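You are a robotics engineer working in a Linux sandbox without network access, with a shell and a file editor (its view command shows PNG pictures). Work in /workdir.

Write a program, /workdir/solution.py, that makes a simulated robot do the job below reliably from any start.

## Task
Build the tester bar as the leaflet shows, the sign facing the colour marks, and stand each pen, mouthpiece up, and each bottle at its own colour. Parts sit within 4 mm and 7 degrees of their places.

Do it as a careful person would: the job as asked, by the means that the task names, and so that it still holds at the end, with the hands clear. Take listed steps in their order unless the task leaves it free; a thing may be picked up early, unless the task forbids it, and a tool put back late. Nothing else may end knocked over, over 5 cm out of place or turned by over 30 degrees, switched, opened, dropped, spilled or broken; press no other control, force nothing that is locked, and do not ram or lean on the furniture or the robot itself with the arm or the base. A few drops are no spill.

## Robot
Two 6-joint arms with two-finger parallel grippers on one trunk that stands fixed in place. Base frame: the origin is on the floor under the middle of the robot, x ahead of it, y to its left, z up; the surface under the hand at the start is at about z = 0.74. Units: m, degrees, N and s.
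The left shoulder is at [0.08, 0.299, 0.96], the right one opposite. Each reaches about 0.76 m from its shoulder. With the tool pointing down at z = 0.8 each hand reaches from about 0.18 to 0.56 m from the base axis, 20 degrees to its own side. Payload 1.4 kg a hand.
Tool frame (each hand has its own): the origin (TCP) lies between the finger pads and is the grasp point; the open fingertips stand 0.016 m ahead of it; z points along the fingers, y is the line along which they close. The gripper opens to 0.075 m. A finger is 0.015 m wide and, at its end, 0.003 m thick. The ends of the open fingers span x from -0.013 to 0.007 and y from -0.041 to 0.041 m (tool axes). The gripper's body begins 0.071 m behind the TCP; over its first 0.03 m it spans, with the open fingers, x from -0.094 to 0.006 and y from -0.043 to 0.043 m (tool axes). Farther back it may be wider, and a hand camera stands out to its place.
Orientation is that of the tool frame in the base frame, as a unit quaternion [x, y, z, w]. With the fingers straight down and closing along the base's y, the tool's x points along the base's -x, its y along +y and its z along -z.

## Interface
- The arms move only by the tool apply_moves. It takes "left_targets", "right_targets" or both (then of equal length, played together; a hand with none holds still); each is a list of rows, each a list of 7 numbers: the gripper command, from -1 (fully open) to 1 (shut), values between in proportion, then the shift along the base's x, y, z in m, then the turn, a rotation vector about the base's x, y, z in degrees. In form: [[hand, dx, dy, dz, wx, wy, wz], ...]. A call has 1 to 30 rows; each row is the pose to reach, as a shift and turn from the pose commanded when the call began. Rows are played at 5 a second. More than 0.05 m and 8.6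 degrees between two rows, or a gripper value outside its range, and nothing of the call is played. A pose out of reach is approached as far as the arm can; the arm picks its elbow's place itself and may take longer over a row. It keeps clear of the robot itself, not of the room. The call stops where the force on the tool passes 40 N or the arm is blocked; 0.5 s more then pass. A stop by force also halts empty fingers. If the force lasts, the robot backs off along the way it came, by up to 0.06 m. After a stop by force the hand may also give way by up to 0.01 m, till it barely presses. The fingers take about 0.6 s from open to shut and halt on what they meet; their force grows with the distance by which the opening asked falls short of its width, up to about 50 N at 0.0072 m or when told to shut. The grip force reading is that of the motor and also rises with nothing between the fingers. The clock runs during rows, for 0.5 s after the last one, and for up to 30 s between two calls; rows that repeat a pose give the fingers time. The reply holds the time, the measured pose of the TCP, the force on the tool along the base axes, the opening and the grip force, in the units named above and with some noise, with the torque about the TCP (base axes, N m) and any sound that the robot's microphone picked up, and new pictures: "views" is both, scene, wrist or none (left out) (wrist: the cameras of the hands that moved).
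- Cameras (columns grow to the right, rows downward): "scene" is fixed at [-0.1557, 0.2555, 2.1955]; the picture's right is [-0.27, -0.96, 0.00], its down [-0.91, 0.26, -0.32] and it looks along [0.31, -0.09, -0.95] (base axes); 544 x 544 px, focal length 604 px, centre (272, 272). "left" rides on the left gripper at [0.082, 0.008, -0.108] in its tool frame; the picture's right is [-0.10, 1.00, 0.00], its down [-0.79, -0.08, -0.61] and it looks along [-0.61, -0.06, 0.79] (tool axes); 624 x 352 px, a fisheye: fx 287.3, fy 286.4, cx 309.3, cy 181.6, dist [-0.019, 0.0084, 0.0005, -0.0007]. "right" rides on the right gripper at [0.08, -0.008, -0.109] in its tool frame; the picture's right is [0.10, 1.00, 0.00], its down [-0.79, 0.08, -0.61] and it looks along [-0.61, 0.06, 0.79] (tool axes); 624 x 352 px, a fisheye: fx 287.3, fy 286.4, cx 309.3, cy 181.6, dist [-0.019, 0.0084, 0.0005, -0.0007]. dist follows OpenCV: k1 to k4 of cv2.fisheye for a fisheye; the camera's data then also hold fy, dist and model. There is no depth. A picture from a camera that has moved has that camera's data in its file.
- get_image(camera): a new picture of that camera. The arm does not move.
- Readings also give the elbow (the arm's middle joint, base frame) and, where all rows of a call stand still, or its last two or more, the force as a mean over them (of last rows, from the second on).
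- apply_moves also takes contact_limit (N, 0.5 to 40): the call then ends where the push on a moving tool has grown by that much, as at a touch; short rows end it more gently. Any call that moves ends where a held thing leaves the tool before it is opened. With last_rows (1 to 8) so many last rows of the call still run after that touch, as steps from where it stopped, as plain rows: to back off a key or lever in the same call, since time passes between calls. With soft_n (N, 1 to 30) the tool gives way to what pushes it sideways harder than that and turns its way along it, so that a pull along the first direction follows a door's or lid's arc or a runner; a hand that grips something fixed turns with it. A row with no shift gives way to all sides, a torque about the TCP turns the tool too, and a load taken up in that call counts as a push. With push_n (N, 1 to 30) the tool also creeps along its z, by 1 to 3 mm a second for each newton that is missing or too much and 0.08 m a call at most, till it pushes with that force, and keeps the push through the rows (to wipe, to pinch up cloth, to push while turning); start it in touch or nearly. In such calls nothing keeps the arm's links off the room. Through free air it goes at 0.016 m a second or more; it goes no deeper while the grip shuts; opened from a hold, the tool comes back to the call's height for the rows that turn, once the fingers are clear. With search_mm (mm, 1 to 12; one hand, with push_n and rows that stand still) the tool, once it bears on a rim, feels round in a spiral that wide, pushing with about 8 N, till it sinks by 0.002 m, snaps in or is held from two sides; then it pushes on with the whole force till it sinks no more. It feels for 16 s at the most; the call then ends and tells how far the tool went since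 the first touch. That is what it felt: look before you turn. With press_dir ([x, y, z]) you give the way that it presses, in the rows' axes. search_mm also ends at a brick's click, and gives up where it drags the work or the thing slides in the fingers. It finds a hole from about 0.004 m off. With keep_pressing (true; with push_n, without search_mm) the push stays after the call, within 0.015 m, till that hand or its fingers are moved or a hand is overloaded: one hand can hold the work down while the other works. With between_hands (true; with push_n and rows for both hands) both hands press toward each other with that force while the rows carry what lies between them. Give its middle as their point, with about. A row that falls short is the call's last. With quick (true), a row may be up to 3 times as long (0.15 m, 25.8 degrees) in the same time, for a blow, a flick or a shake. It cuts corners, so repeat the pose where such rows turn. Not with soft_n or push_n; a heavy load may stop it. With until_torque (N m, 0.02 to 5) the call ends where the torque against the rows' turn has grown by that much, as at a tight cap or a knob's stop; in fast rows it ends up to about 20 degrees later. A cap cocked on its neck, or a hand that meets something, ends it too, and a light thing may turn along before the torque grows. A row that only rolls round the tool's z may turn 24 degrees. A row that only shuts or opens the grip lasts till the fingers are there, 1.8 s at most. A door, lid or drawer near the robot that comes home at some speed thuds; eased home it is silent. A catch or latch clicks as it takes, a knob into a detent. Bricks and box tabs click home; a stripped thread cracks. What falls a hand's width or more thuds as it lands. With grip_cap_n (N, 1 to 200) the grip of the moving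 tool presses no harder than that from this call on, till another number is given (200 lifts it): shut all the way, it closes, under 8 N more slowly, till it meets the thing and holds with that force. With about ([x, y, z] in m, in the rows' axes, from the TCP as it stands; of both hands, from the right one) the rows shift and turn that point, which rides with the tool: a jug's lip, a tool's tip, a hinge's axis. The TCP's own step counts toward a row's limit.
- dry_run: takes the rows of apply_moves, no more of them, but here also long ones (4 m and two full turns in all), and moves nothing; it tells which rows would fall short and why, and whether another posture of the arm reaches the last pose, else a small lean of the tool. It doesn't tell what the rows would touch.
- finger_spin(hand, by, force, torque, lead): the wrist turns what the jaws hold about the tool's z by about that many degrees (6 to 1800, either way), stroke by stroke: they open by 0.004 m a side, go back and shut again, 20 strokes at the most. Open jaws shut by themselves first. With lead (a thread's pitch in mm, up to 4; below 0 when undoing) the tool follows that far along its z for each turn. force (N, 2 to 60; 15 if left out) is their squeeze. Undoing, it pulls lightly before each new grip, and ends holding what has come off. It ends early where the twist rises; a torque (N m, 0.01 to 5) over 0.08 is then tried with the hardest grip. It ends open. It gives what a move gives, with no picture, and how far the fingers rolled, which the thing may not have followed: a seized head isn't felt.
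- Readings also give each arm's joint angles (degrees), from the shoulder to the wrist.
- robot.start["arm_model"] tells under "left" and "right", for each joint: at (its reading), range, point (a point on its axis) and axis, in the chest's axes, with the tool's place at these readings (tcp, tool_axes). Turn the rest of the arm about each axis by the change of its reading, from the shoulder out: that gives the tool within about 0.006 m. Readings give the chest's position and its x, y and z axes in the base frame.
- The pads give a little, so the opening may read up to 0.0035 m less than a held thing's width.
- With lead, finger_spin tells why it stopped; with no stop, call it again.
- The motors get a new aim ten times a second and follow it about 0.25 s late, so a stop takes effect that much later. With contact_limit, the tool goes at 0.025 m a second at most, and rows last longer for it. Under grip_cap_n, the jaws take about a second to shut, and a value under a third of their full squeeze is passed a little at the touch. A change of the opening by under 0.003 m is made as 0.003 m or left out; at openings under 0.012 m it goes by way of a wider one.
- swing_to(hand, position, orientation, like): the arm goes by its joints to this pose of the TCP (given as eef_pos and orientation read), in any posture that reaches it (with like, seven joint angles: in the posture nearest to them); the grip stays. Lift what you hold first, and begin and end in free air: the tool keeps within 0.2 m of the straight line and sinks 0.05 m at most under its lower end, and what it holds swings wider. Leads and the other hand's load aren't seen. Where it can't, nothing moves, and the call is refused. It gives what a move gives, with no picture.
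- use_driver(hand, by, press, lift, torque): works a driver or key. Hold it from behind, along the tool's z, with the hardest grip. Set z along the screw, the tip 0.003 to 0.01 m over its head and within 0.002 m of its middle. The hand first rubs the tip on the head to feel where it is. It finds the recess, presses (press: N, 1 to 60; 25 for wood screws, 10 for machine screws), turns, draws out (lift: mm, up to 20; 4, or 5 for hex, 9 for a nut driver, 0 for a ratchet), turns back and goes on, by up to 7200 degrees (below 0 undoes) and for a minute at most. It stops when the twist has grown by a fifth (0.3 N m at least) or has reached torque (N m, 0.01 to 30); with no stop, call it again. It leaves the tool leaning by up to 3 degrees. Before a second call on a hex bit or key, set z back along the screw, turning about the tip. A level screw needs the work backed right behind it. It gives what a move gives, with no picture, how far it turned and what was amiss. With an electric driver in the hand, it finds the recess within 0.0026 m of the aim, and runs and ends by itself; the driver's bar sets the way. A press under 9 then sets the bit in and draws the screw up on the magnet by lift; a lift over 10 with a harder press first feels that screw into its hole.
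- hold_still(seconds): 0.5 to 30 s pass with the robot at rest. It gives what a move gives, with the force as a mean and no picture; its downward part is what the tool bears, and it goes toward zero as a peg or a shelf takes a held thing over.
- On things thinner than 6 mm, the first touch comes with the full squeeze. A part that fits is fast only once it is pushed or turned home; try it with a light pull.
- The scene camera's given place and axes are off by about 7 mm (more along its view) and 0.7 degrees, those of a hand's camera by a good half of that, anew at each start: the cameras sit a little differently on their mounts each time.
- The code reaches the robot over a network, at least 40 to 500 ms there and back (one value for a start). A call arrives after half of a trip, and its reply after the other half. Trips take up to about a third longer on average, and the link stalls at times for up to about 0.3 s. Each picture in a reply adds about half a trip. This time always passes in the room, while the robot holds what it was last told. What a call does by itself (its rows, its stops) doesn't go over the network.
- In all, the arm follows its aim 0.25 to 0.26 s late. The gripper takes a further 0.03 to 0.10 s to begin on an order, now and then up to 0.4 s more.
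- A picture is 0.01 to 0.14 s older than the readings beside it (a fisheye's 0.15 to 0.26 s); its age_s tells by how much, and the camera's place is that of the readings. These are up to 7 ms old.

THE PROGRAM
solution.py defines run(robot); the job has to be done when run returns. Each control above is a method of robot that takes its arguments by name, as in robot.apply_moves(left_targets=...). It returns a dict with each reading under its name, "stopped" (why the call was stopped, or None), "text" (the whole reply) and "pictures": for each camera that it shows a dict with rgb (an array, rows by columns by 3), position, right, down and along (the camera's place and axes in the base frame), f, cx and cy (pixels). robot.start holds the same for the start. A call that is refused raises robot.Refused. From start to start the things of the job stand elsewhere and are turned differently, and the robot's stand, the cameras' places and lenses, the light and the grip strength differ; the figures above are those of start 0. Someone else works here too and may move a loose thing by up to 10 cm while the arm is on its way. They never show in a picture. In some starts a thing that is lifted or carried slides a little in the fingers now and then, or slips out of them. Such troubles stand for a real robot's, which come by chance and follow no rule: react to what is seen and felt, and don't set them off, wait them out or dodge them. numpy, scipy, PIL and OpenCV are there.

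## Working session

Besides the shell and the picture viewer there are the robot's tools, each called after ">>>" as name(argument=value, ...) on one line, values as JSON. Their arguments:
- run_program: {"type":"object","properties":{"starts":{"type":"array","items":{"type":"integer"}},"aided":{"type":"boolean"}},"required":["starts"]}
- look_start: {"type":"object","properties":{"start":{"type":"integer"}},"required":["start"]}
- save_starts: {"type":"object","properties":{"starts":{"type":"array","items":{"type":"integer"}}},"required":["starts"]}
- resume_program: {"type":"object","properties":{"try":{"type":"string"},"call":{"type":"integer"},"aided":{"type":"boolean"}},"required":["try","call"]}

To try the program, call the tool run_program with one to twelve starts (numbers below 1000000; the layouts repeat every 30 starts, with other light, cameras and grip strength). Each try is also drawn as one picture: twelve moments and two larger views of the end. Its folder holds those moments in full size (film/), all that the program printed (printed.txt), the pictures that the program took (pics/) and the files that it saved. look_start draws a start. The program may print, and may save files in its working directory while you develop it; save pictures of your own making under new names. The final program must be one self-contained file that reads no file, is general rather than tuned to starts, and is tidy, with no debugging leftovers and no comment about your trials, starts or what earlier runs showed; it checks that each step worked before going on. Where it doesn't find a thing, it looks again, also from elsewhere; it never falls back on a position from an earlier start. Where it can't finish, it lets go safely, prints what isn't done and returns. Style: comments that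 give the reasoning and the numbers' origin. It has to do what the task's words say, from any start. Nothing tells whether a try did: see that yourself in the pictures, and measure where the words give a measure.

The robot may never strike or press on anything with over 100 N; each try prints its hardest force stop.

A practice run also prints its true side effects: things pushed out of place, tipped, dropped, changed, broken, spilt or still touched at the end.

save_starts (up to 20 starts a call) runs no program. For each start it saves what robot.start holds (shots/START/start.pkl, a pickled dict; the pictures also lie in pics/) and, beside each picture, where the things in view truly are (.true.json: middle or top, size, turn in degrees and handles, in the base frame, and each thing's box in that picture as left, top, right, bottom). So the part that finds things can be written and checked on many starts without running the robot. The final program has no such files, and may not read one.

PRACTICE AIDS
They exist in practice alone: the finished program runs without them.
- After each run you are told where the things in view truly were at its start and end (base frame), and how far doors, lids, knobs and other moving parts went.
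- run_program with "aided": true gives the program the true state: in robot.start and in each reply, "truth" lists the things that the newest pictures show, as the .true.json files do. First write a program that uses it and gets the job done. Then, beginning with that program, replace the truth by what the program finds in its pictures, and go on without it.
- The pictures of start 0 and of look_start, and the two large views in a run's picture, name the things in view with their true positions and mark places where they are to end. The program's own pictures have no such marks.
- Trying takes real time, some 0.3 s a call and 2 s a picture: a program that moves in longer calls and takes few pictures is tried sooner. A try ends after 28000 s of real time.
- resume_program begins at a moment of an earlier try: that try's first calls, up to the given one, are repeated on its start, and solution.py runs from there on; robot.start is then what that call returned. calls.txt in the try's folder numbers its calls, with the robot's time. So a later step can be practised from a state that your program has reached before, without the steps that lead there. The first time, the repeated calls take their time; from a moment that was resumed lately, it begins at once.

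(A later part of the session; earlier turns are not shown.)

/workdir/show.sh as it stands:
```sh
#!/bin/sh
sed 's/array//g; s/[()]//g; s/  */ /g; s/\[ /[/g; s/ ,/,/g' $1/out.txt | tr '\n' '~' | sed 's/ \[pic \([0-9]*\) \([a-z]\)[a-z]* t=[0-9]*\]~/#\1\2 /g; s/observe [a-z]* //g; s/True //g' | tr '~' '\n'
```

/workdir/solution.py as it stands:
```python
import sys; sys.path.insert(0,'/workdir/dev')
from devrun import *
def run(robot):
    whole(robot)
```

```bash
cd /workdir && ./show.sh runs/015_start2 | grep -v ' gate\| push' | cut -c1-150 | awk '/next sign/{c++} c<1 && /^#[0-9]*[lr] [01n]/{next} {print}' | head -120
```

```text
#3s leaflet 0.59; base 0.92; panel block 0.88; shelf rest 0.78; sign block 0.77; pen block 0.83; brown 0.46; green 0.65; yellow 0.8; red 0.76; blue 0.
#7r unseen ['bottle']
#9l unseen ['bottle']
#11l unseen []
#13r #15r ['green', 505, 'red', 730, 'blue', 180, 'brown', 192, 'yellow', 205]
#17r ['brown', 544, 'green', 207, 'yellow', 219, 'red', 262, 'blue', 245]
== CK 17 next side panel cpu 49
slide 9 [0.389 0.202] -117 0
#20l approach 0.99 0.0325667779151436, 3.0191309290572366
#22l the base has moved
== CK 24 next side panel cpu 63
slide 11 [0.388 0.189] -127 0
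#27l approach 0.97 0.0012264843067941696, 0.20822797602563461
#29l approach 0.97 0.0012340209499991457, 0.24376512108403564
base width 0.0614 0.075
#37l == CK 37 next side panel cpu 80
plan side panel 0.15736657144309918 left 1, 0, 0
#39l approach 0.89 0.01652087039975546, 1.2043155977134317
#41l approach 0.88 0.01616601136671565, 1.6028131846494136
width 0.0051
#65l placed 0.8942307692307693 [0.1, -0.3, -0.8], [0., 0.5], -0.3
#66r placed 0.8461538461538461 [0., -0.6, -0.5], [-0., 0.2], -0.3
== CK 66 next side panel cpu 89
plan side panel 0.11283471864144914 left 1, 0, 0
#68l approach 0.93 0.0006727652250269124, 0.4085254946459006
#70l approach 0.94 0.0011902672725901406, 0.5731868799150056
width 0.0051
#94l placed 0.897196261682243 [0.1, -0.2, -0.8], [-0.2, 0.6], -0.3
#95r placed 0.9772727272727273 [0.1, -0.3, -0.5], [-0.2, -0.1], -0.3
== CK 95 next shelf cpu 96
plan shelf 0.1884824501433279 left 0, 1, 1
#98l approach 0.94 0.004665268067374979, 0.3702799326970051
#100l approach 0.92 0.004939738609284787, 0.43705071273861684
width 0.0414
#123l placed 0.9634703196347032 [0.8, -0.9, 0.2], [-0., -0.1], -0.1
#124r placed 0.8869565217391304 [0.8, -0.8, 0.1], [0.1, 0.2], -0.1
== CK 124 next sign cpu 102
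plan sign 6.478907221060503 left 12, 10, 0
#126l approach 0.86 0.0023205306896708017, 2.654249084519605
#128l approach 0.9 0.0010035813311413434, 2.632855512810649
width 0.0033
#137l 0.65 0.92 [2.7, 1.5, 56.8], [-0.3, -0. ], 0.2
#138r 0.63 0.85 [-1.2, 1.3, 57.8], [-1., -0.], 0.4
#142l 0.69 0.94 [-2.6, -0.4, 36.1], [0., -0.], -0.2
#143r 0.75 0.83 [-9.5, -0.2, 38.1], [-0.7, -0.1], 0.2
#148l 0.68 0.92 [-2.3, -0.2, 35. ], [0.5, 0.2], -0.3
#155l 0.68 0.94 [-1.2, -0.5, 36.9], [0.8, -0.3], 0.2
#162l 0.73 0.97 [0., -0.8, 10. ], [0., 0.7], 0.1
#163r 0.63 0.76 [0.1, -0.9, 10. ], [-0.3, 0.7], -0.0
#170l 0.75 0.92 [-0.9, -0.4, 10.3], [0.3, 0.2], -0.0
#171r 0.69 0.77 [0.1, -0.5, 9.6], [-1.4, 0.3], 0.0
#180l 0.72 0.92 [-2.9, -0., 11.5], [0.9, -0.2], -0.0
#181r 0.71 0.77 [-2., -0.1, 11.7], [0.8, -0.2], -0.2
#188l 0.76 0.93 [0.1, -0.2, 11.8], [0.6, 0.4], 0.0
#195l 0.73 0.92 [0.4, -0.1, 4.8], [0.1, -0.1], 0.0
#196r 0.75 0.77 [1.5, -0.1, 5.4], [-0.6, -0.1], -0.1
the sign has slid in the fingers
== CK 199 next sign cpu 118
plan sign 0.4188658367939968 left 12, 0, 0
#202l 0.7 0.94 [-1.2, 3.9, 57. ], [0.4, -0.8], 0.2
#203r 0.77 0.89 [-1., 4.1, 57.2], [0.5, -0.9], 0.2
#207l 0.73 0.93 [-0.1, -0.1, 36.9], [0.2, -0.1], -0.1
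#208r 0.8 0.87 [-0.1, -0., 37. ], [0.2, -0.1], -0.0
#212l 0.75 0.93 [0.4, -0.3, 11.9], [0., 0.2], -0.0
#213r 0.78 0.86 [0.5, -0.2, 12. ], [0., 0.1], -0.0
#215l 0.72 0.92 [-0.2, -0.1, 10.7], [0.1, 0.5], 0.0
#223l 0.75 0.92 [-1.7, -0.2, 4.9], [0.4, 0. ], -0.1
#224r 0.78 0.87 [-1.8, -0.1, 5. ], [0.4, -0. ], 0.0
the sign has slid in the fingers
== CK 227 next sign cpu 127
plan sign 0.41926288366069636 left 12, 0, 0
#230l 0.66 0.94 [-2.1, 2.2, 60.7], [0.5, -0.2], -0.0
#231r 0.7 0.85 [-2.9, 2.5, 61.1], [-0.1, -0.4], 0.0
#235l 0.69 0.92 [-1.5, 0., 37.2], [0.1, -0.2], 0.1
#236r 0.72 0.84 [-2.2, 0.1, 37.5], [-0.1, -0.3], 0.1
#240l 0.75 0.91 [-1.9, -0.6, 37.4], [0.2, -0.2], 0.0
#243l 0.73 0.92 [-1.1, -0., 37.6], [0.2, -0.2], 0.0
#247l 0.72 0.93 [-0.2, -0.4, 11.3], [-0.1, 0.5], -0.1
#248r 0.65 0.78 [-0.2, -0.6, 11.6], [-0.3, 0.4], -0.1
#256l 0.74 0.93 [-1., -0., 5.2], [0.1, -0.4], -0.0
#257r 0.7 0.76 [-0.9, 0., 5.5], [-0.2, -0.4], -0.1
the sign has slid in the fingers
== CK 260 next sign cpu 137
plan sign 0.41904496845229944 left 12, 0, 0
#263l 0.68 0.94 [-1., 1.3, 59. ], [0.3, -0.3], 0.0
#264r 0.69 0.88 [-0.6, 1.8, 59.4], [-0.2, -0.6], -0.0
#270l 0.74 0.93 [-1.1, -1.1, 36.8], [0.2, -0. ], -0.1
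#271r 0.76 0.86 [-1.3, -1.1, 37.3], [-0., -0.1], -0.2
#274l 0.7 0.92 [-1.2, 1.2, 37.8], [0.2, -0.5], 0.0
#276l 0.67 0.93 [-0.9, 0.7, 37.9], [0.3, -0.4], 0.0
#280l 0.74 0.92 [-0.3, -0.3, 11.3], [0.1, 0.3], -0.1
#281r 0.71 0.8 [-0.5, -0.5, 11.8], [-0.2, 0.2], -0.2
#288l 0.74 0.92 [-0.5, -0.2, 11. ], [0.1, 0.2], -0.1
#289r 0.65 0.8 [-0.6, -0.2, 11.3], [-0.1, 0.1], -0.2
#296l 0.73 0.91 [-0.6, -0.1, 11.1], [0.1, 0.3], -0.0
#297r 0.62 0.8 [-0.4, -0.1, 11.2], [-0.1, 0.2], -0.1
#304l 0.75 0.92 [-0.9, -0.2, 10.7], [0.2, 0.3], -0.1
#305r 0.58 0.8 [-0.8, -0.2, 11.1], [0., 0.2], -0.2
#314l 0.74 0.92 [-0.4, 0.1, 11. ], [0.1, 0.2], 0.0
#315r 0.6 0.79 [-0.2, -0., 11.2], [-0.1, 0.2], -0.0
#323l 0.74 0.91 [-0.6, 0., 11.1], [0.2, 0.2], -0.0
#324r 0.62 0.79 [-0.7, -0., 11.2], [-0.1, 0.2], 0.0
#331l 0.73 0.91 [-1.4, 0., 11. ], [0.3, -0. ], -0.0
#332r 0.59 0.79 [-1.5, -0.1, 11.1], [-0., -0.], -0.0
#340l 0.76 0.92 [-1., 0., 11.1], [0.2, 0.3], 0.0
#341r 0.63 0.81 [-1., -0.1, 11.3], [0., 0.3], 0.0
#348l 0.72 0.92 [-0.7, -0., 11.7], [0.1, 0.4], 0.0
#349r 0.63 0.8 [-0.8, -0.2, 11.9], [0., 0.3], 0.0
#356l 0.75 0.93 [-0.4, 0.1, 5.4], [0.2, -0.1], 0.0
#357r 0.65 0.79 [-0.3, 0.1, 5.6], [-0.1, -0.1], -0.0
the sign has slid in the fingers
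== CK 360 next sign cpu 162
plan sign 0.41819915279885617 left 12, 0, 0
#363l 0.74 0.94 [-1.3, 3.3, 58.8], [0.4, -0.3], -0.0
#364r 0.75 0.87 [-1.1, 3.6, 59. ], [0.4, -0.4], 0.0
#369l 0.7 0.92 [0.6, 0., 37.6], [0.1, -0.4], -0.2
#370r 0.9 0.87 [0.7, 0.3, 37.6], [0.1, -0.4], -0.2
#373l 0.69 0.93 [-0., -0.2, 37.3], [0., -0.4], -0.1
#376l 0.74 0.93 [-0.6, 0.1, 12.7], [-0.1, -0. ], 0.1
#377r 0.77 0.86 [-0.6, 0., 12.7], [-0.1, -0. ], 0.1
```

View /workdir/runs/015_start2/film.png

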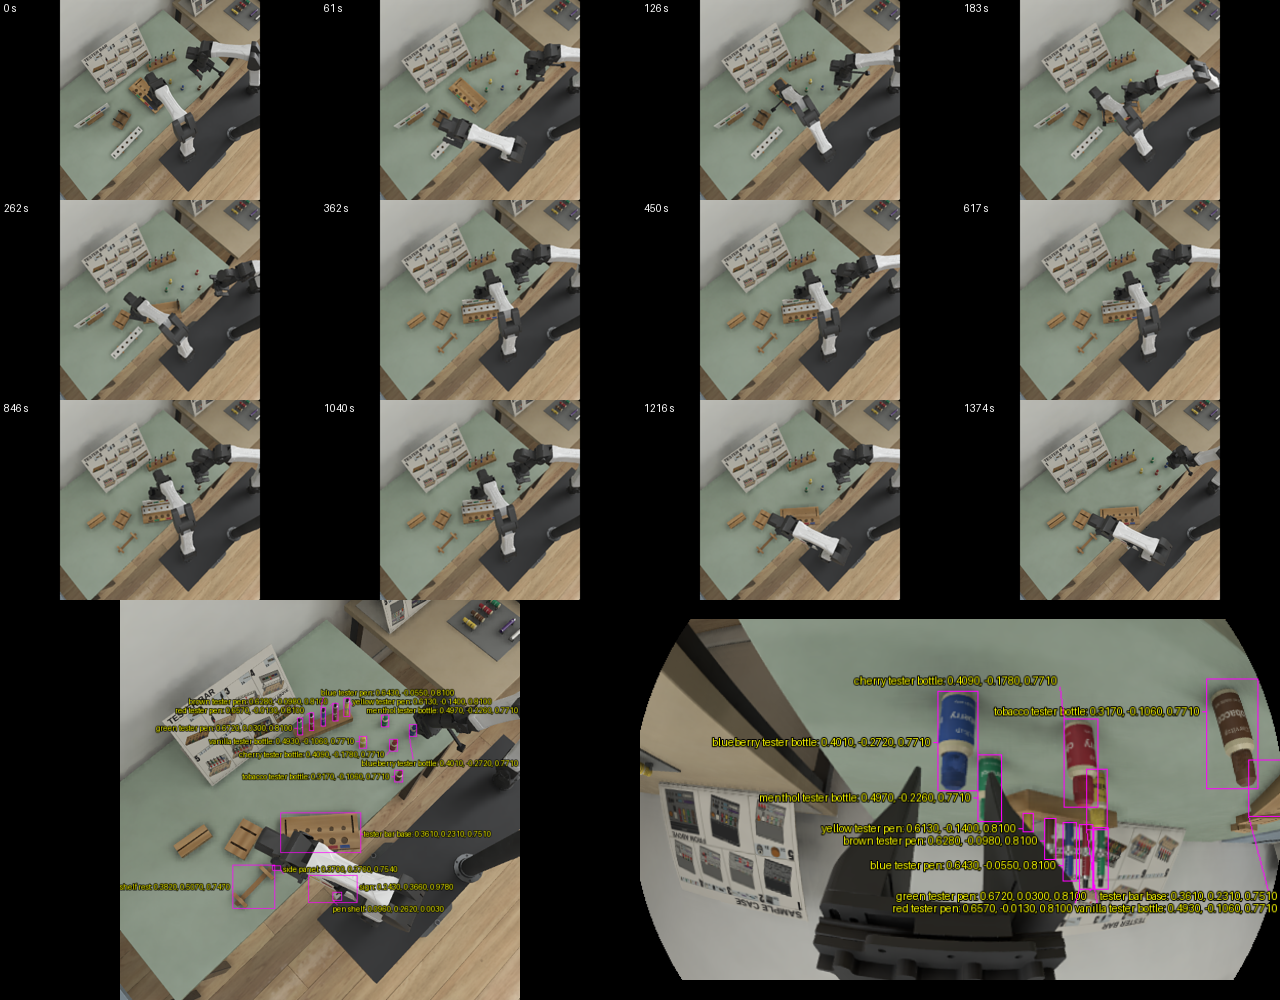

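```bash
cd /workdir && ./show.sh runs/015_start2 | sed -n '/^#162l/,/^== CK 199/p' | cut -c1-150;  ./show.sh runs/015_start2 | grep -v ' gate\| push\|^#[0-9]*[lr] [01n]\|^plan\|^== ' | tail -n +22 | cut -c1-200 | head -30; cd runs/015_start2; python3 - <<'E'
import cv2,numpy as np
a=cv2.resize(cv2.imread('o196.jpg'),None,fx=2,fy=2,interpolation=cv2.INTER_CUBIC)
cv2.imwrite('/workdir/v/a.png',np.vstack([a[200:],np.hstack([cv2.imread('o195.jpg'),cv2.imread('o128.jpg')])]))
E
```

```text
#162l 0.73 0.97 [0., -0.8, 10. ], [0., 0.7], 0.1
#163r 0.63 0.76 [0.1, -0.9, 10. ], [-0.3, 0.7], -0.0
 gate 8 [[0.7, 0.0, -3.1], [0.8, -0.0, -2.4]]
 gate 8 [[0.2, 0.2, -3.2], [0.2, 0.2, -2.6]]
 gate 8 [[-0.6, 0.4, -3.3], [-1.1, 0.9, -2.5]]
#170l 0.75 0.92 [-0.9, -0.4, 10.3], [0.3, 0.2], -0.0
#171r 0.69 0.77 [0.1, -0.5, 9.6], [-1.4, 0.3], 0.0
 gate 8 [[-0.8, 0.2, -6.2], [-0.8, 0.4, -0.6]]
 gate 8 [[-1.7, 0.6, -6.8], [-1.3, 0.4, -0.6]]
 gate 8 [[-1.8, 0.6, -6.7], [-1.3, 0.3, -0.6]]
#180l 0.72 0.92 [-2.9, -0., 11.5], [0.9, -0.2], -0.0
#181r 0.71 0.77 [-2., -0.1, 11.7], [0.8, -0.2], -0.2
#188l 0.76 0.93 [0.1, -0.2, 11.8], [0.6, 0.4], 0.0
 gate 8 [[-0.7, -0.7, -0.8], [-0.7, -0.7, -3.0]]
 gate 8 [[-2.2, -2.0, -3.1], [-2.1, -2.1, -3.3]]
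 gate 8 [[-2.2, -2.0, -3.1], [-2.1, -2.1, -3.3]]
 push [[-0.3, -0.5, 4.1], [-0.4, -0.4, 4.7]]
 push [[-0.6, -0.7, 3.7], [-0.8, -0.5, 4.3]]
 push [[-0.7, -1.1, 3.8], [-1.2, -0.8, 4.5]]
#195l 0.73 0.92 [0.4, -0.1, 4.8], [0.1, -0.1], 0.0
#196r 0.75 0.77 [1.5, -0.1, 5.4], [-0.6, -0.1], -0.1
 gate 8 [[-1.4, -2.0, -4.3], [-1.7, -1.8, -1.9]]
the sign has slid in the fingers
== CK 199 next sign cpu 118
width 0.0051
#94l placed 0.897196261682243 [0.1, -0.2, -0.8], [-0.2, 0.6], -0.3
#95r placed 0.9772727272727273 [0.1, -0.3, -0.5], [-0.2, -0.1], -0.3
#98l approach 0.94 0.004665268067374979, 0.3702799326970051
#100l approach 0.92 0.004939738609284787, 0.43705071273861684
width 0.0414
#123l placed 0.9634703196347032 [0.8, -0.9, 0.2], [-0., -0.1], -0.1
#124r placed 0.8869565217391304 [0.8, -0.8, 0.1], [0.1, 0.2], -0.1
#126l approach 0.86 0.0023205306896708017, 2.654249084519605
#128l approach 0.9 0.0010035813311413434, 2.632855512810649
width 0.0033
the sign has slid in the fingers
the sign has slid in the fingers
the sign has slid in the fingers
the sign has slid in the fingers
#405l placed 0.7039106145251397 [-0.2, -0.5, 17.3], [-3.3, 0. ], -0.2
#406r placed 0.7009345794392523 [-0.2, 0.1, 17.4], [-2.8, 0.1], -0.0
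the sign does not sit in its place
#410l approach 0.89 0.0009001423890299381, 0.3588646744750613
#412l approach 0.85 0.0018935209976282952, 0.3031638624171327
width 0.0033
the sign or the base has moved
the sign or the base has moved
the sign does not go in
slide 7 [0.416 0.166] -85 1
#716r approach 0.82 0.004055756939498917, 0.020064080533168945
#718r approach 0.77 0.002951181136386039, 0.055782785903591946
width 0.0205
no hand can get a hold of the base
slide 7 [0.401 0.121] -92 2
```

View /workdir/v/a.png

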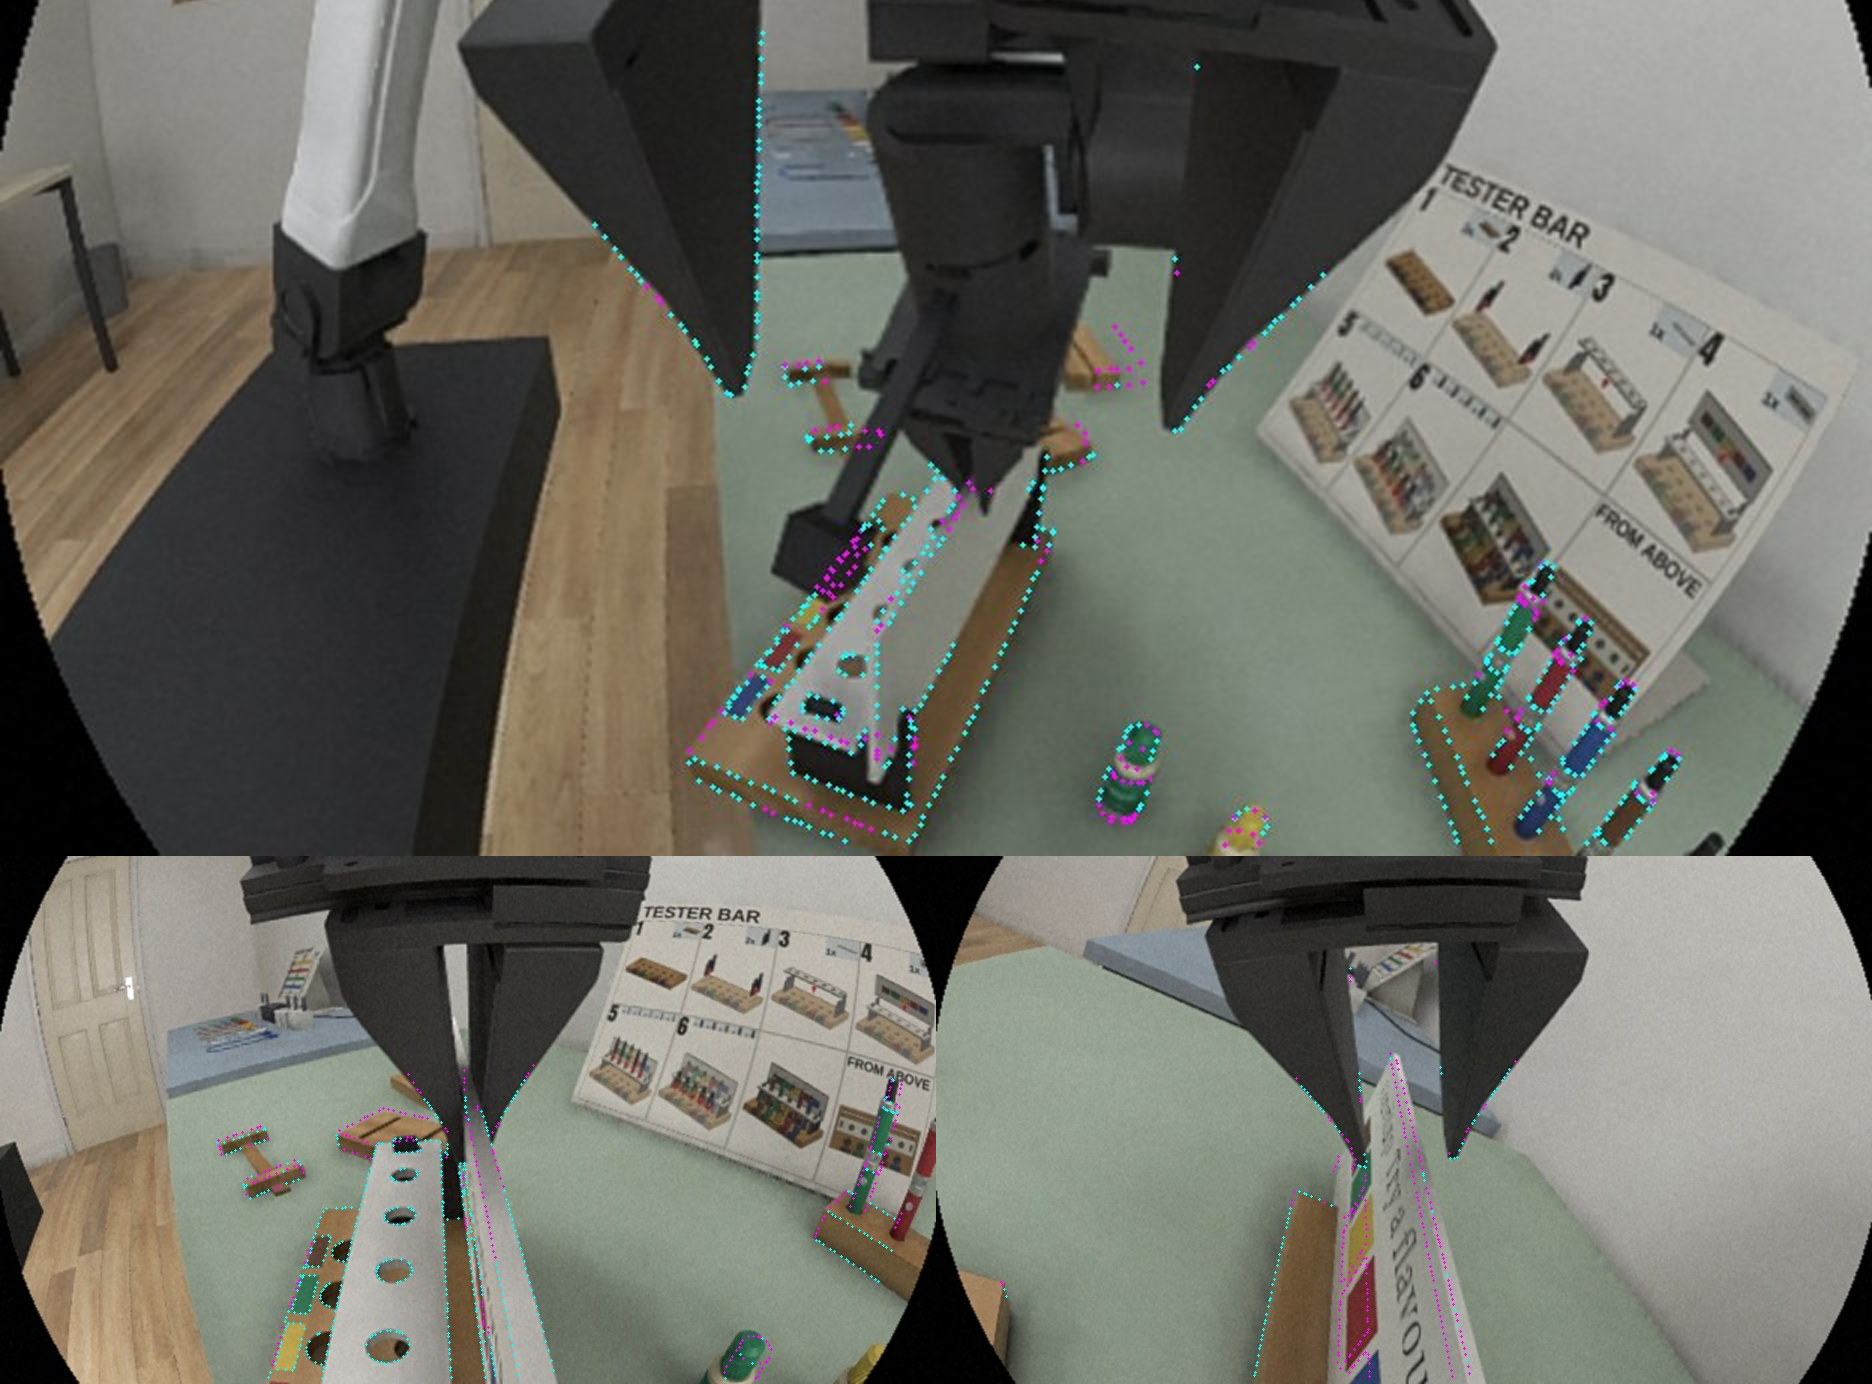

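```bash
cd /workdir && wc -l src/*.py && cat build.py && cat src/10_geom.py src/20_shapes.py
```

```text
  187 src/10_geom.py
  176 src/20_shapes.py
  484 src/30_vision.py
   89 src/35_bench.py
  147 src/40_arm.py
  185 src/45_rig.py
  239 src/50_plan.py
  361 src/60_job.py
 1868 total
import glob,sys
src=''.join(open(f).read() for f in sorted(glob.glob('/workdir/src/*.py')))
open('/workdir/dev/sol.py','w').write(src)
if len(sys.argv)>1:
    open('/workdir/solution.py','w').write(src+(open(sys.argv[1]).read() if sys.argv[1]!='final' else ''))
import collections
import functools
import itertools

import cv2
import numpy as np
from scipy.optimize import linear_sum_assignment
from scipy.sparse import coo_matrix
from scipy.sparse.csgraph import dijkstra
from scipy.spatial import ConvexHull
from scipy.spatial.distance import cdist
from scipy.spatial.transform import Rotation

DEBUG = print
MM = 0.001
DEG = np.pi / 180
TABLE_Z = 0.74  # given with the robot's data; refined from the pictures
SIDES = {"left": 1, "right": -1}


class Trouble(Exception):
    """A step did not work and cannot be retried from where it stands."""


# ---------------------------------------------------------------- poses (4 x 4 matrices)

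def pose(rotation=np.eye(3), position=(0, 0, 0)):
    T = np.eye(4)
    T[:3, :3], T[:3, 3] = rotation, position
    return T


def shift(x=0.0, y=0.0, z=0.0):
    return pose(position=(x, y, z))


def turn(axis, degrees):
    i, j = {"x": (1, 2), "y": (2, 0), "z": (0, 1)}[axis]
    T = np.eye(4)
    T[i, i] = T[j, j] = np.cos(degrees * DEG)
    T[j, i] = np.sin(degrees * DEG)
    T[i, j] = -T[j, i]
    return T


def flat(x, y, yaw, z=0.0):
    return shift(x, y, z) @ turn("z", yaw)


def inverse(T):
    return pose(T[:3, :3].T, -T[:3, :3].T @ T[:3, 3])


def apply(T, points):
    return np.asarray(points) @ T[:3, :3].T + T[:3, 3]


def nudge(step):
    """Pose from a shift (m) and a rotation vector (rad)."""
    return pose(cv2.Rodrigues(np.array(step[3:], float))[0], step[:3])


def rotation_vector(T):
    return Rotation.from_matrix(T[:3, :3]).as_rotvec()


def blend(A, B, part):
    """The pose that part of the way along the straight line from A to B."""
    rotation = nudge(np.r_[0, 0, 0, rotation_vector(B @ inverse(A)) * part]) @ A
    return pose(rotation[:3, :3], A[:3, 3] + (B[:3, 3] - A[:3, 3]) * part)


def apart(A, B):
    """Distance (m) and angle (degrees) between two poses."""
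    cosine = (np.sum(A[:3, :3] * B[:3, :3]) - 1) / 2
    return np.linalg.norm(A[:3, 3] - B[:3, 3]), np.arccos(np.clip(cosine, -1, 1)) / DEG


def yaw_of(T):
    return np.arctan2(T[1, 0], T[0, 0]) / DEG


def tilt_of(T):
    return np.arccos(np.clip(T[2, 2], -1, 1)) / DEG


def wrap(degrees):
    return (degrees + 180) % 360 - 180


def unit(vectors):
    return vectors / (np.linalg.norm(vectors, axis=-1, keepdims=True) + 1e-12)


DOWN = pose(np.diag([-1.0, 1.0, -1.0]))  # fingers straight down, closing along y


def hand(position, yaw=0.0, pitch=0.0, roll=0.0):
    """Tool pose whose fingers lean from straight down by pitch, toward the heading yaw."""
    return shift(*position) @ turn("z", yaw) @ turn("y", -pitch) @ turn("x", roll) @ DOWN


# ---------------------------------------------------------------- the arm's kinematics

# Link lengths and joint ranges are those of robot.start["arm_model"], turned into the posture
# with the upper arm upright, the forearm level and the tool down. The third of the seven
# joint readings belongs to no joint and is left out.
SHOULDER = np.array([0.06, 0.3, 0.96])
SHOULDER_OFFSET, UPPER_ARM, FOREARM, WRIST_LINK = 0.02, 0.264, (0.245, 0.06), 0.0741
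WRIST_IN_TOOL = np.array([-0.044, 0.0, -0.1663])
# The elbow is straight at 14 degrees; near there a millimetre takes degrees, so 26 counts as its limit.
JOINT_MIN = np.array([-148.0, -88, 26, -88, 2, -118])
JOINT_MAX = np.array([173.0, 118, 175, 88, 178, 118])


def shoulder(side):
    return SHOULDER * [1, SIDES[side], 1]


def heading(side, point):
    """Direction (degrees) in which the arm's first axis sees a point."""
    away = np.asarray(point)[:2] - shoulder(side)[:2]
    return np.arctan2(away[1], away[0]) / DEG


def link_frames(side, q):
    """Frames of the six joints and of the tool."""
    s = SIDES[side]
    steps = [shift(*shoulder(side)) @ turn("z", -s * q[0]),
             shift(SHOULDER_OFFSET) @ turn("y", q[1]),
             shift(z=UPPER_ARM) @ turn("y", q[2] - 90),
             shift(FOREARM[0], 0, FOREARM[1]) @ turn("y", q[3] - 90),
             shift(z=-WRIST_LINK) @ turn("x", s * (q[4] - 90)),
             turn("z", s * q[5]),
             DOWN @ shift(*-WRIST_IN_TOOL)]
    return list(itertools.accumulate(steps, np.matmul))


def forward(side, q):
    return link_frames(side, q)[-1]


def joint_twists(side, q):
    """Per radian of each joint (columns): the velocity at the origin and the spin."""
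    s, frames = SIDES[side], link_frames(side, q)
    axes = np.array([sign * F[:3, k] for F, (sign, k) in
                     zip(frames, [(-s, 2), (1, 1), (1, 1), (1, 1), (s, 0), (s, 2)])])
    origins = np.array([F[:3, 3] for F in frames[:6]])
    return np.hstack([np.cross(origins, axes), axes]).T


def solve_joints(side, T):
    """Joint angles (elbow up) for a tool pose or an array of them; out of reach, those of the stretched arm."""
    s, R = SIDES[side], T[..., :3, :3]
    x, y, z = np.moveaxis(R @ WRIST_IN_TOOL + T[..., :3, 3] - shoulder(side), -1, 0)
    azimuth = np.arctan2(y, x)
    (xx, xy, xz), (yx, yy, yz), (_, _, zz) = np.moveaxis(R @ DOWN[:3, :3], (-2, -1), (0, 1))
    cos, sin = np.cos(azimuth), np.sin(azimuth)
    pitch = np.arctan2(cos * xz + sin * yz, zz)
    out, up = np.hypot(x, y) - SHOULDER_OFFSET + WRIST_LINK * np.sin(pitch), z + WRIST_LINK * np.cos(pitch)
    forearm = np.hypot(*FOREARM)
    bend = np.arccos(np.clip((out ** 2 + up ** 2 - UPPER_ARM ** 2 - forearm ** 2) / (2 * UPPER_ARM * forearm), -1, 1))
    lean = np.arctan2(out, up) - np.arctan2(forearm * np.sin(bend), UPPER_ARM + forearm * np.cos(bend))
    elbow = bend + np.arctan2(FOREARM[1], FOREARM[0])
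    return np.stack([-s * azimuth, lean, elbow, np.pi + pitch - lean - elbow,
                     np.pi / 2 - s * np.arcsin(np.clip(cos * yz - sin * xz, -1, 1)),
                     s * np.arctan2(cos * yx - sin * xx, cos * yy - sin * xy)], -1) / DEG


def joint_room(q):
    """Degrees to the nearest joint limit."""
    return np.minimum(q - JOINT_MIN, JOINT_MAX - q).min(-1)


def strain(q):
    """Cost of a posture: it grows near the joints' limits, and a little as the wrist turns aside."""
    room = joint_room(q)
    cost = (np.maximum(16 - room, 0) / 10) ** 2 + ((q[..., 4] - 90) / 60) ** 2 + (q[..., 5] / 200) ** 2
    return np.where(room > 2, cost, np.inf)


def tool_jacobian(side, q, point):
    """Velocity of a point on the tool and its spin, per radian of each joint."""
    twists = joint_twists(side, q)
    return np.vstack([twists[:3] + np.cross(twists[3:].T, point).T, twists[3:]])



# ---------------------------------------------------------------- the things, as convex solids

# Sizes are in mm, measured from the hand cameras' pictures. Colours are typical RGB values;
# only their ratios are used, so the light and the camera's cast do not matter.
TABLE = (170, 182, 155)
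WOOD, BLOCK, HOLE, SLOT = (205, 155, 100), (165, 118, 72), (115, 80, 48), (60, 42, 26)
DARK, WHITE, SILVER, IVORY = (52, 52, 54), (228, 224, 216), (180, 178, 168), (205, 195, 170)
COLOURS = {"brown": (112, 72, 50), "green": (50, 145, 95), "yellow": (222, 190, 75),
           "red": (170, 52, 58), "blue": (58, 88, 160)}  # in the leaflet's order
UNREAD = (115, 105, 90)  # stands for a colour that has not been read yet

BASE_HEIGHT = 21.5
PITCH = 40.0  # from hole to hole
PEN_ROW, BOTTLE_ROW = 9.8, -32.4
SLOT_X, SLOT_Y = 112.0, 21.9
PANEL_BODY, TAB_TOP, PANEL_TOP = 62.0, 74.5, 88.0
TAB_Y, FORK_Y = -12.0, 22.0
PEN_RADIUS, PEN_LENGTH = 7.0, 128.0
BOTTLE_RADIUS, BOTTLE_HEIGHT = 11.0, 62.0
SIGN_HEIGHT, NOTCH = 88.0, 8.0


class Solid:
    """A convex piece of one colour, with sample points along its edges."""

    def __init__(self, corners, colour, print_only=False, role=None, edges=True, glossy=False):
        corners = np.array(corners, float) * MM
        self.colour, self.print_only, self.role, self.glossy = colour, print_only, role, glossy
        hull = ConvexHull(corners)
        _, first, face = np.unique(hull.equations.round(5) + 0.0, axis=0, return_index=True, return_inverse=True)
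        self.normals, self.offsets = hull.equations[first, :3], -hull.equations[first, 3]
        self.corners = corners[hull.vertices]
        self.centre = (corners.min(0) + corners.max(0)) / 2
        self.radius = np.linalg.norm(corners - self.centre, axis=1).max()
        samples = []  # point, step along the edge, the two faces' normals
        for i, k in itertools.product(range(len(face) if edges else 0), range(3)):
            j = hull.neighbors[i, k]
            if i < j and face[i] != face[j]:
                a, b = corners[np.delete(hull.simplices[i], k)]
                n = int(np.ceil(np.linalg.norm(b - a) / (1.5 * MM)))
                samples += [[a + (b - a) * (m + 0.5) / n, (b - a) / n, self.normals[face[i]], self.normals[face[j]]]
                            for m in range(n)]
        self.samples = np.reshape(samples, (-1, 4, 3))

    def distance(self, points):
        """Signed distance of points from the surface (a little too short off the corners)."""
        return (points @ self.normals.T - self.offsets).max(-1)


def box(x, y, z, colour, **options):
    return Solid(list(itertools.product(x, y, z)), colour, **options)


def ring(radius, z, x=0.0, y=0.0):
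    angles = np.arange(20) * 18 * DEG  # 20 corners, 0.6 % out, straddle the true circle
    return [(x + 1.006 * radius * np.cos(a), y + 1.006 * radius * np.sin(a), z) for a in angles]


def drum(radius, z, colour, x=0.0, y=0.0, **options):
    return Solid(ring(radius, z[0], x, y) + ring(radius, z[1], x, y), colour, **options)


def span(middle, half):
    return middle - half, middle + half


def printed(z):
    """Holes and prints are drawn as patches that stand a hair proud of their face."""
    return z - 1.5, z + 0.03


def base_shape():
    """Origin in the middle of the top; the colour marks lie toward -y."""
    solids = [box(span(0, 130), span(0, 60), (-BASE_HEIGHT, 0), WOOD)]
    for k, name in enumerate(COLOURS):
        x = (k - 2) * PITCH
        solids += [drum(7.4, printed(0), HOLE, x, PEN_ROW, print_only=True),
                   drum(11.3, printed(0), HOLE, x, BOTTLE_ROW, print_only=True),
                   box(span(x, 16), (-58.5, -47.7), printed(0), COLOURS[name], print_only=True, role=k)]
    return solids + [box(span(x, 3.1), span(SLOT_Y, 30.3), printed(0), SLOT, print_only=True)
                     for x in (-SLOT_X, SLOT_X)]


def panel_shape():
    """Origin in the middle of the foot; the fork lies toward +y."""
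    def tongue(middle, half, top):
        rings = [(PANEL_BODY - 2, 0), (top - 1.5, 0), (top, 0.8)]  # chamfered tip
        return Solid([(x, y, z) for z, cut in rings for x in span(0, 3 - cut) for y in span(middle, half - cut)],
                     DARK, glossy=True)
    return [box(span(0, 3), span(0, 30), (0, PANEL_BODY), DARK, glossy=True), tongue(TAB_Y, 8, TAB_TOP),
            tongue(FORK_Y - 5.25, 2.75, PANEL_TOP), tongue(FORK_Y + 5.25, 2.75, PANEL_TOP)]


def shelf_shape():
    """Origin in the middle of the underside."""
    gap = (95, 90, 75)
    return ([box(span(0, 124), span(0, 21), (0, 6), WHITE)]
            + [drum(7.5, printed(6), gap, k * PITCH, print_only=True) for k in range(-2, 3)]
            + [box(span(x, 3.4), span(0, 8.4), printed(6), gap, print_only=True) for x in (-SLOT_X, SLOT_X)])


def sign_shape():
    """Origin in the middle of the lower edge; the print faces -y."""
    face = (200, 197, 190)
    solids = [box(span(0, 124), span(0, 2), (NOTCH, SIGN_HEIGHT), face)]
    solids += [box(x, span(0, 2), (0, NOTCH + 1), face) for x in ((-124, -115.5), (-108.5, 108.5), (115.5, 124))]
    return solids + [box(span((k - 2) * PITCH, 17), (-2.03, -0.5), (29.5, 53.5), colour, print_only=True)
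                     for k, colour in enumerate(COLOURS.values())]


def pen_shape():
    """Origin in the middle of the foot."""
    bands = [(0, 3, SILVER), (3, 58.5, UNREAD), (58.5, 73.8, SILVER), (73.8, 106, UNREAD), (106, 112, SILVER)]
    return ([drum(PEN_RADIUS - 0.3, (low, high), colour, role=0 if colour is UNREAD else None) for low, high, colour in bands]
            + [drum(4.2, (112, PEN_LENGTH - 0.7), (35, 35, 35))])


def bottle_shape(colour):
    """Origin in the middle of the foot."""
    radius = BOTTLE_RADIUS - 0.2  # round things darken toward their outline and so look a little thinner
    return [drum(radius, (0.5, 3.5), IVORY), drum(radius, (3.5, 36), colour, role=0),
            Solid(ring(radius, 36) + ring(radius, 39.5) + ring(7.7, 43), IVORY),
            drum(7.3, (43, BOTTLE_HEIGHT - 1.5), colour, role=0)]


def block_shape(length, width, height):
    return [box(span(0, length / 2), span(0, width / 2), (0, height), BLOCK)]


def rest_shape():
    return [box(span(x, 6), span(0, 30), (0, 14), BLOCK) for x in (-60, 60)]


def leaflet_shape():
    """An A3 board that leans back by 31 degrees. Origin on the table, under its lower edge."""
    def patch(x, up, slope, colour, depth=(-0.1, 1)):
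        corners = [(a, b, c + slope * (a - x[0])) for a in x for b in depth for c in up]
        return Solid(apply(shift(z=4) @ turn("x", -31), corners), colour, print_only=depth[0] < 0, edges=False)
    ink, pale, grey = (110, 108, 102), (180, 160, 130), (135, 127, 115)
    prints = [((-195, -26), (269, 289), 0, grey), ((-186, -112), (182, 207), -0.29, (135, 108, 72)),
              ((123, 191), (207, 228), -0.29, ink), ((-176, -120), (64, 93), -0.29, grey),
              ((-82, -12), (49, 84), -0.29, grey), ((14, 92), (47, 102), -0.29, (105, 95, 78)),
              ((106, 196), (40, 81), 0, (138, 124, 102))]  # the title and the darker drawings
    prints += [(span(x, 37), span(up, 12), -0.29, pale) for x, up in ((-49, 181), (51, 185), (151, 174), (-149, 49), (-49, 49))]
    prints += [(span(x, 6), span(up, 11), 0, ink) for x, up in  # the steps' numbers
               ((-192, 251), (-91, 251), (9, 251), (109, 251), (-192, 121), (-91, 121))]
    return [patch(span(0, 210), (0, 297), 0, (215, 212, 200), (0, 4))] + [patch(*args) for args in prints]


# The finger's sections from its tip back: tool z, the span in tool x, the thickness.
FINGER = [(16, -6, 6.5, 2.7), (-1, -19, 7.5, 4.2), (-30, -40, 8, 13.5), (-42, -58, 9, 21), (-66, -92, 10, 26)]


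def finger_shape(sign):
    """Origin on the gripping face; the finger's back lies toward sign * y."""
    def section(z, low, high, thick):
        return [(x, sign * y, z) for x in (low, high) for y in (0, thick)]
    return [Solid(section(*a) + section(*b), DARK, edges=b[0] >= -30) for a, b in zip(FINGER, FINGER[1:])]


def palm_shape():
    """The gripper's body and the two motors behind it, in the tool's frame."""
    return [box((-94, 8), span(0, 46), (-100, -66), DARK, edges=False), drum(30, (-195, -100), DARK, -44, edges=False)]


def skin(solids, spacing):
    """Points on the surfaces of solids, some mm apart, for telling clearances."""
    points = []
    for solid in solids:
        for a, b, c in () if solid.print_only else solid.corners[ConvexHull(solid.corners).simplices]:
            n = int(max(np.linalg.norm([b - a, c - a, c - b], axis=1)) / (0.7 * spacing * MM)) + 1
            points += [a + (b - a) * i / n + (c - a) * j / n for i in range(n + 1) for j in range(n + 1 - i)]
    points = np.vstack([solid.corners for solid in solids] + [points])
    return points[np.unique(np.round(points / (spacing * MM)), axis=0, return_index=True)[1]]
```

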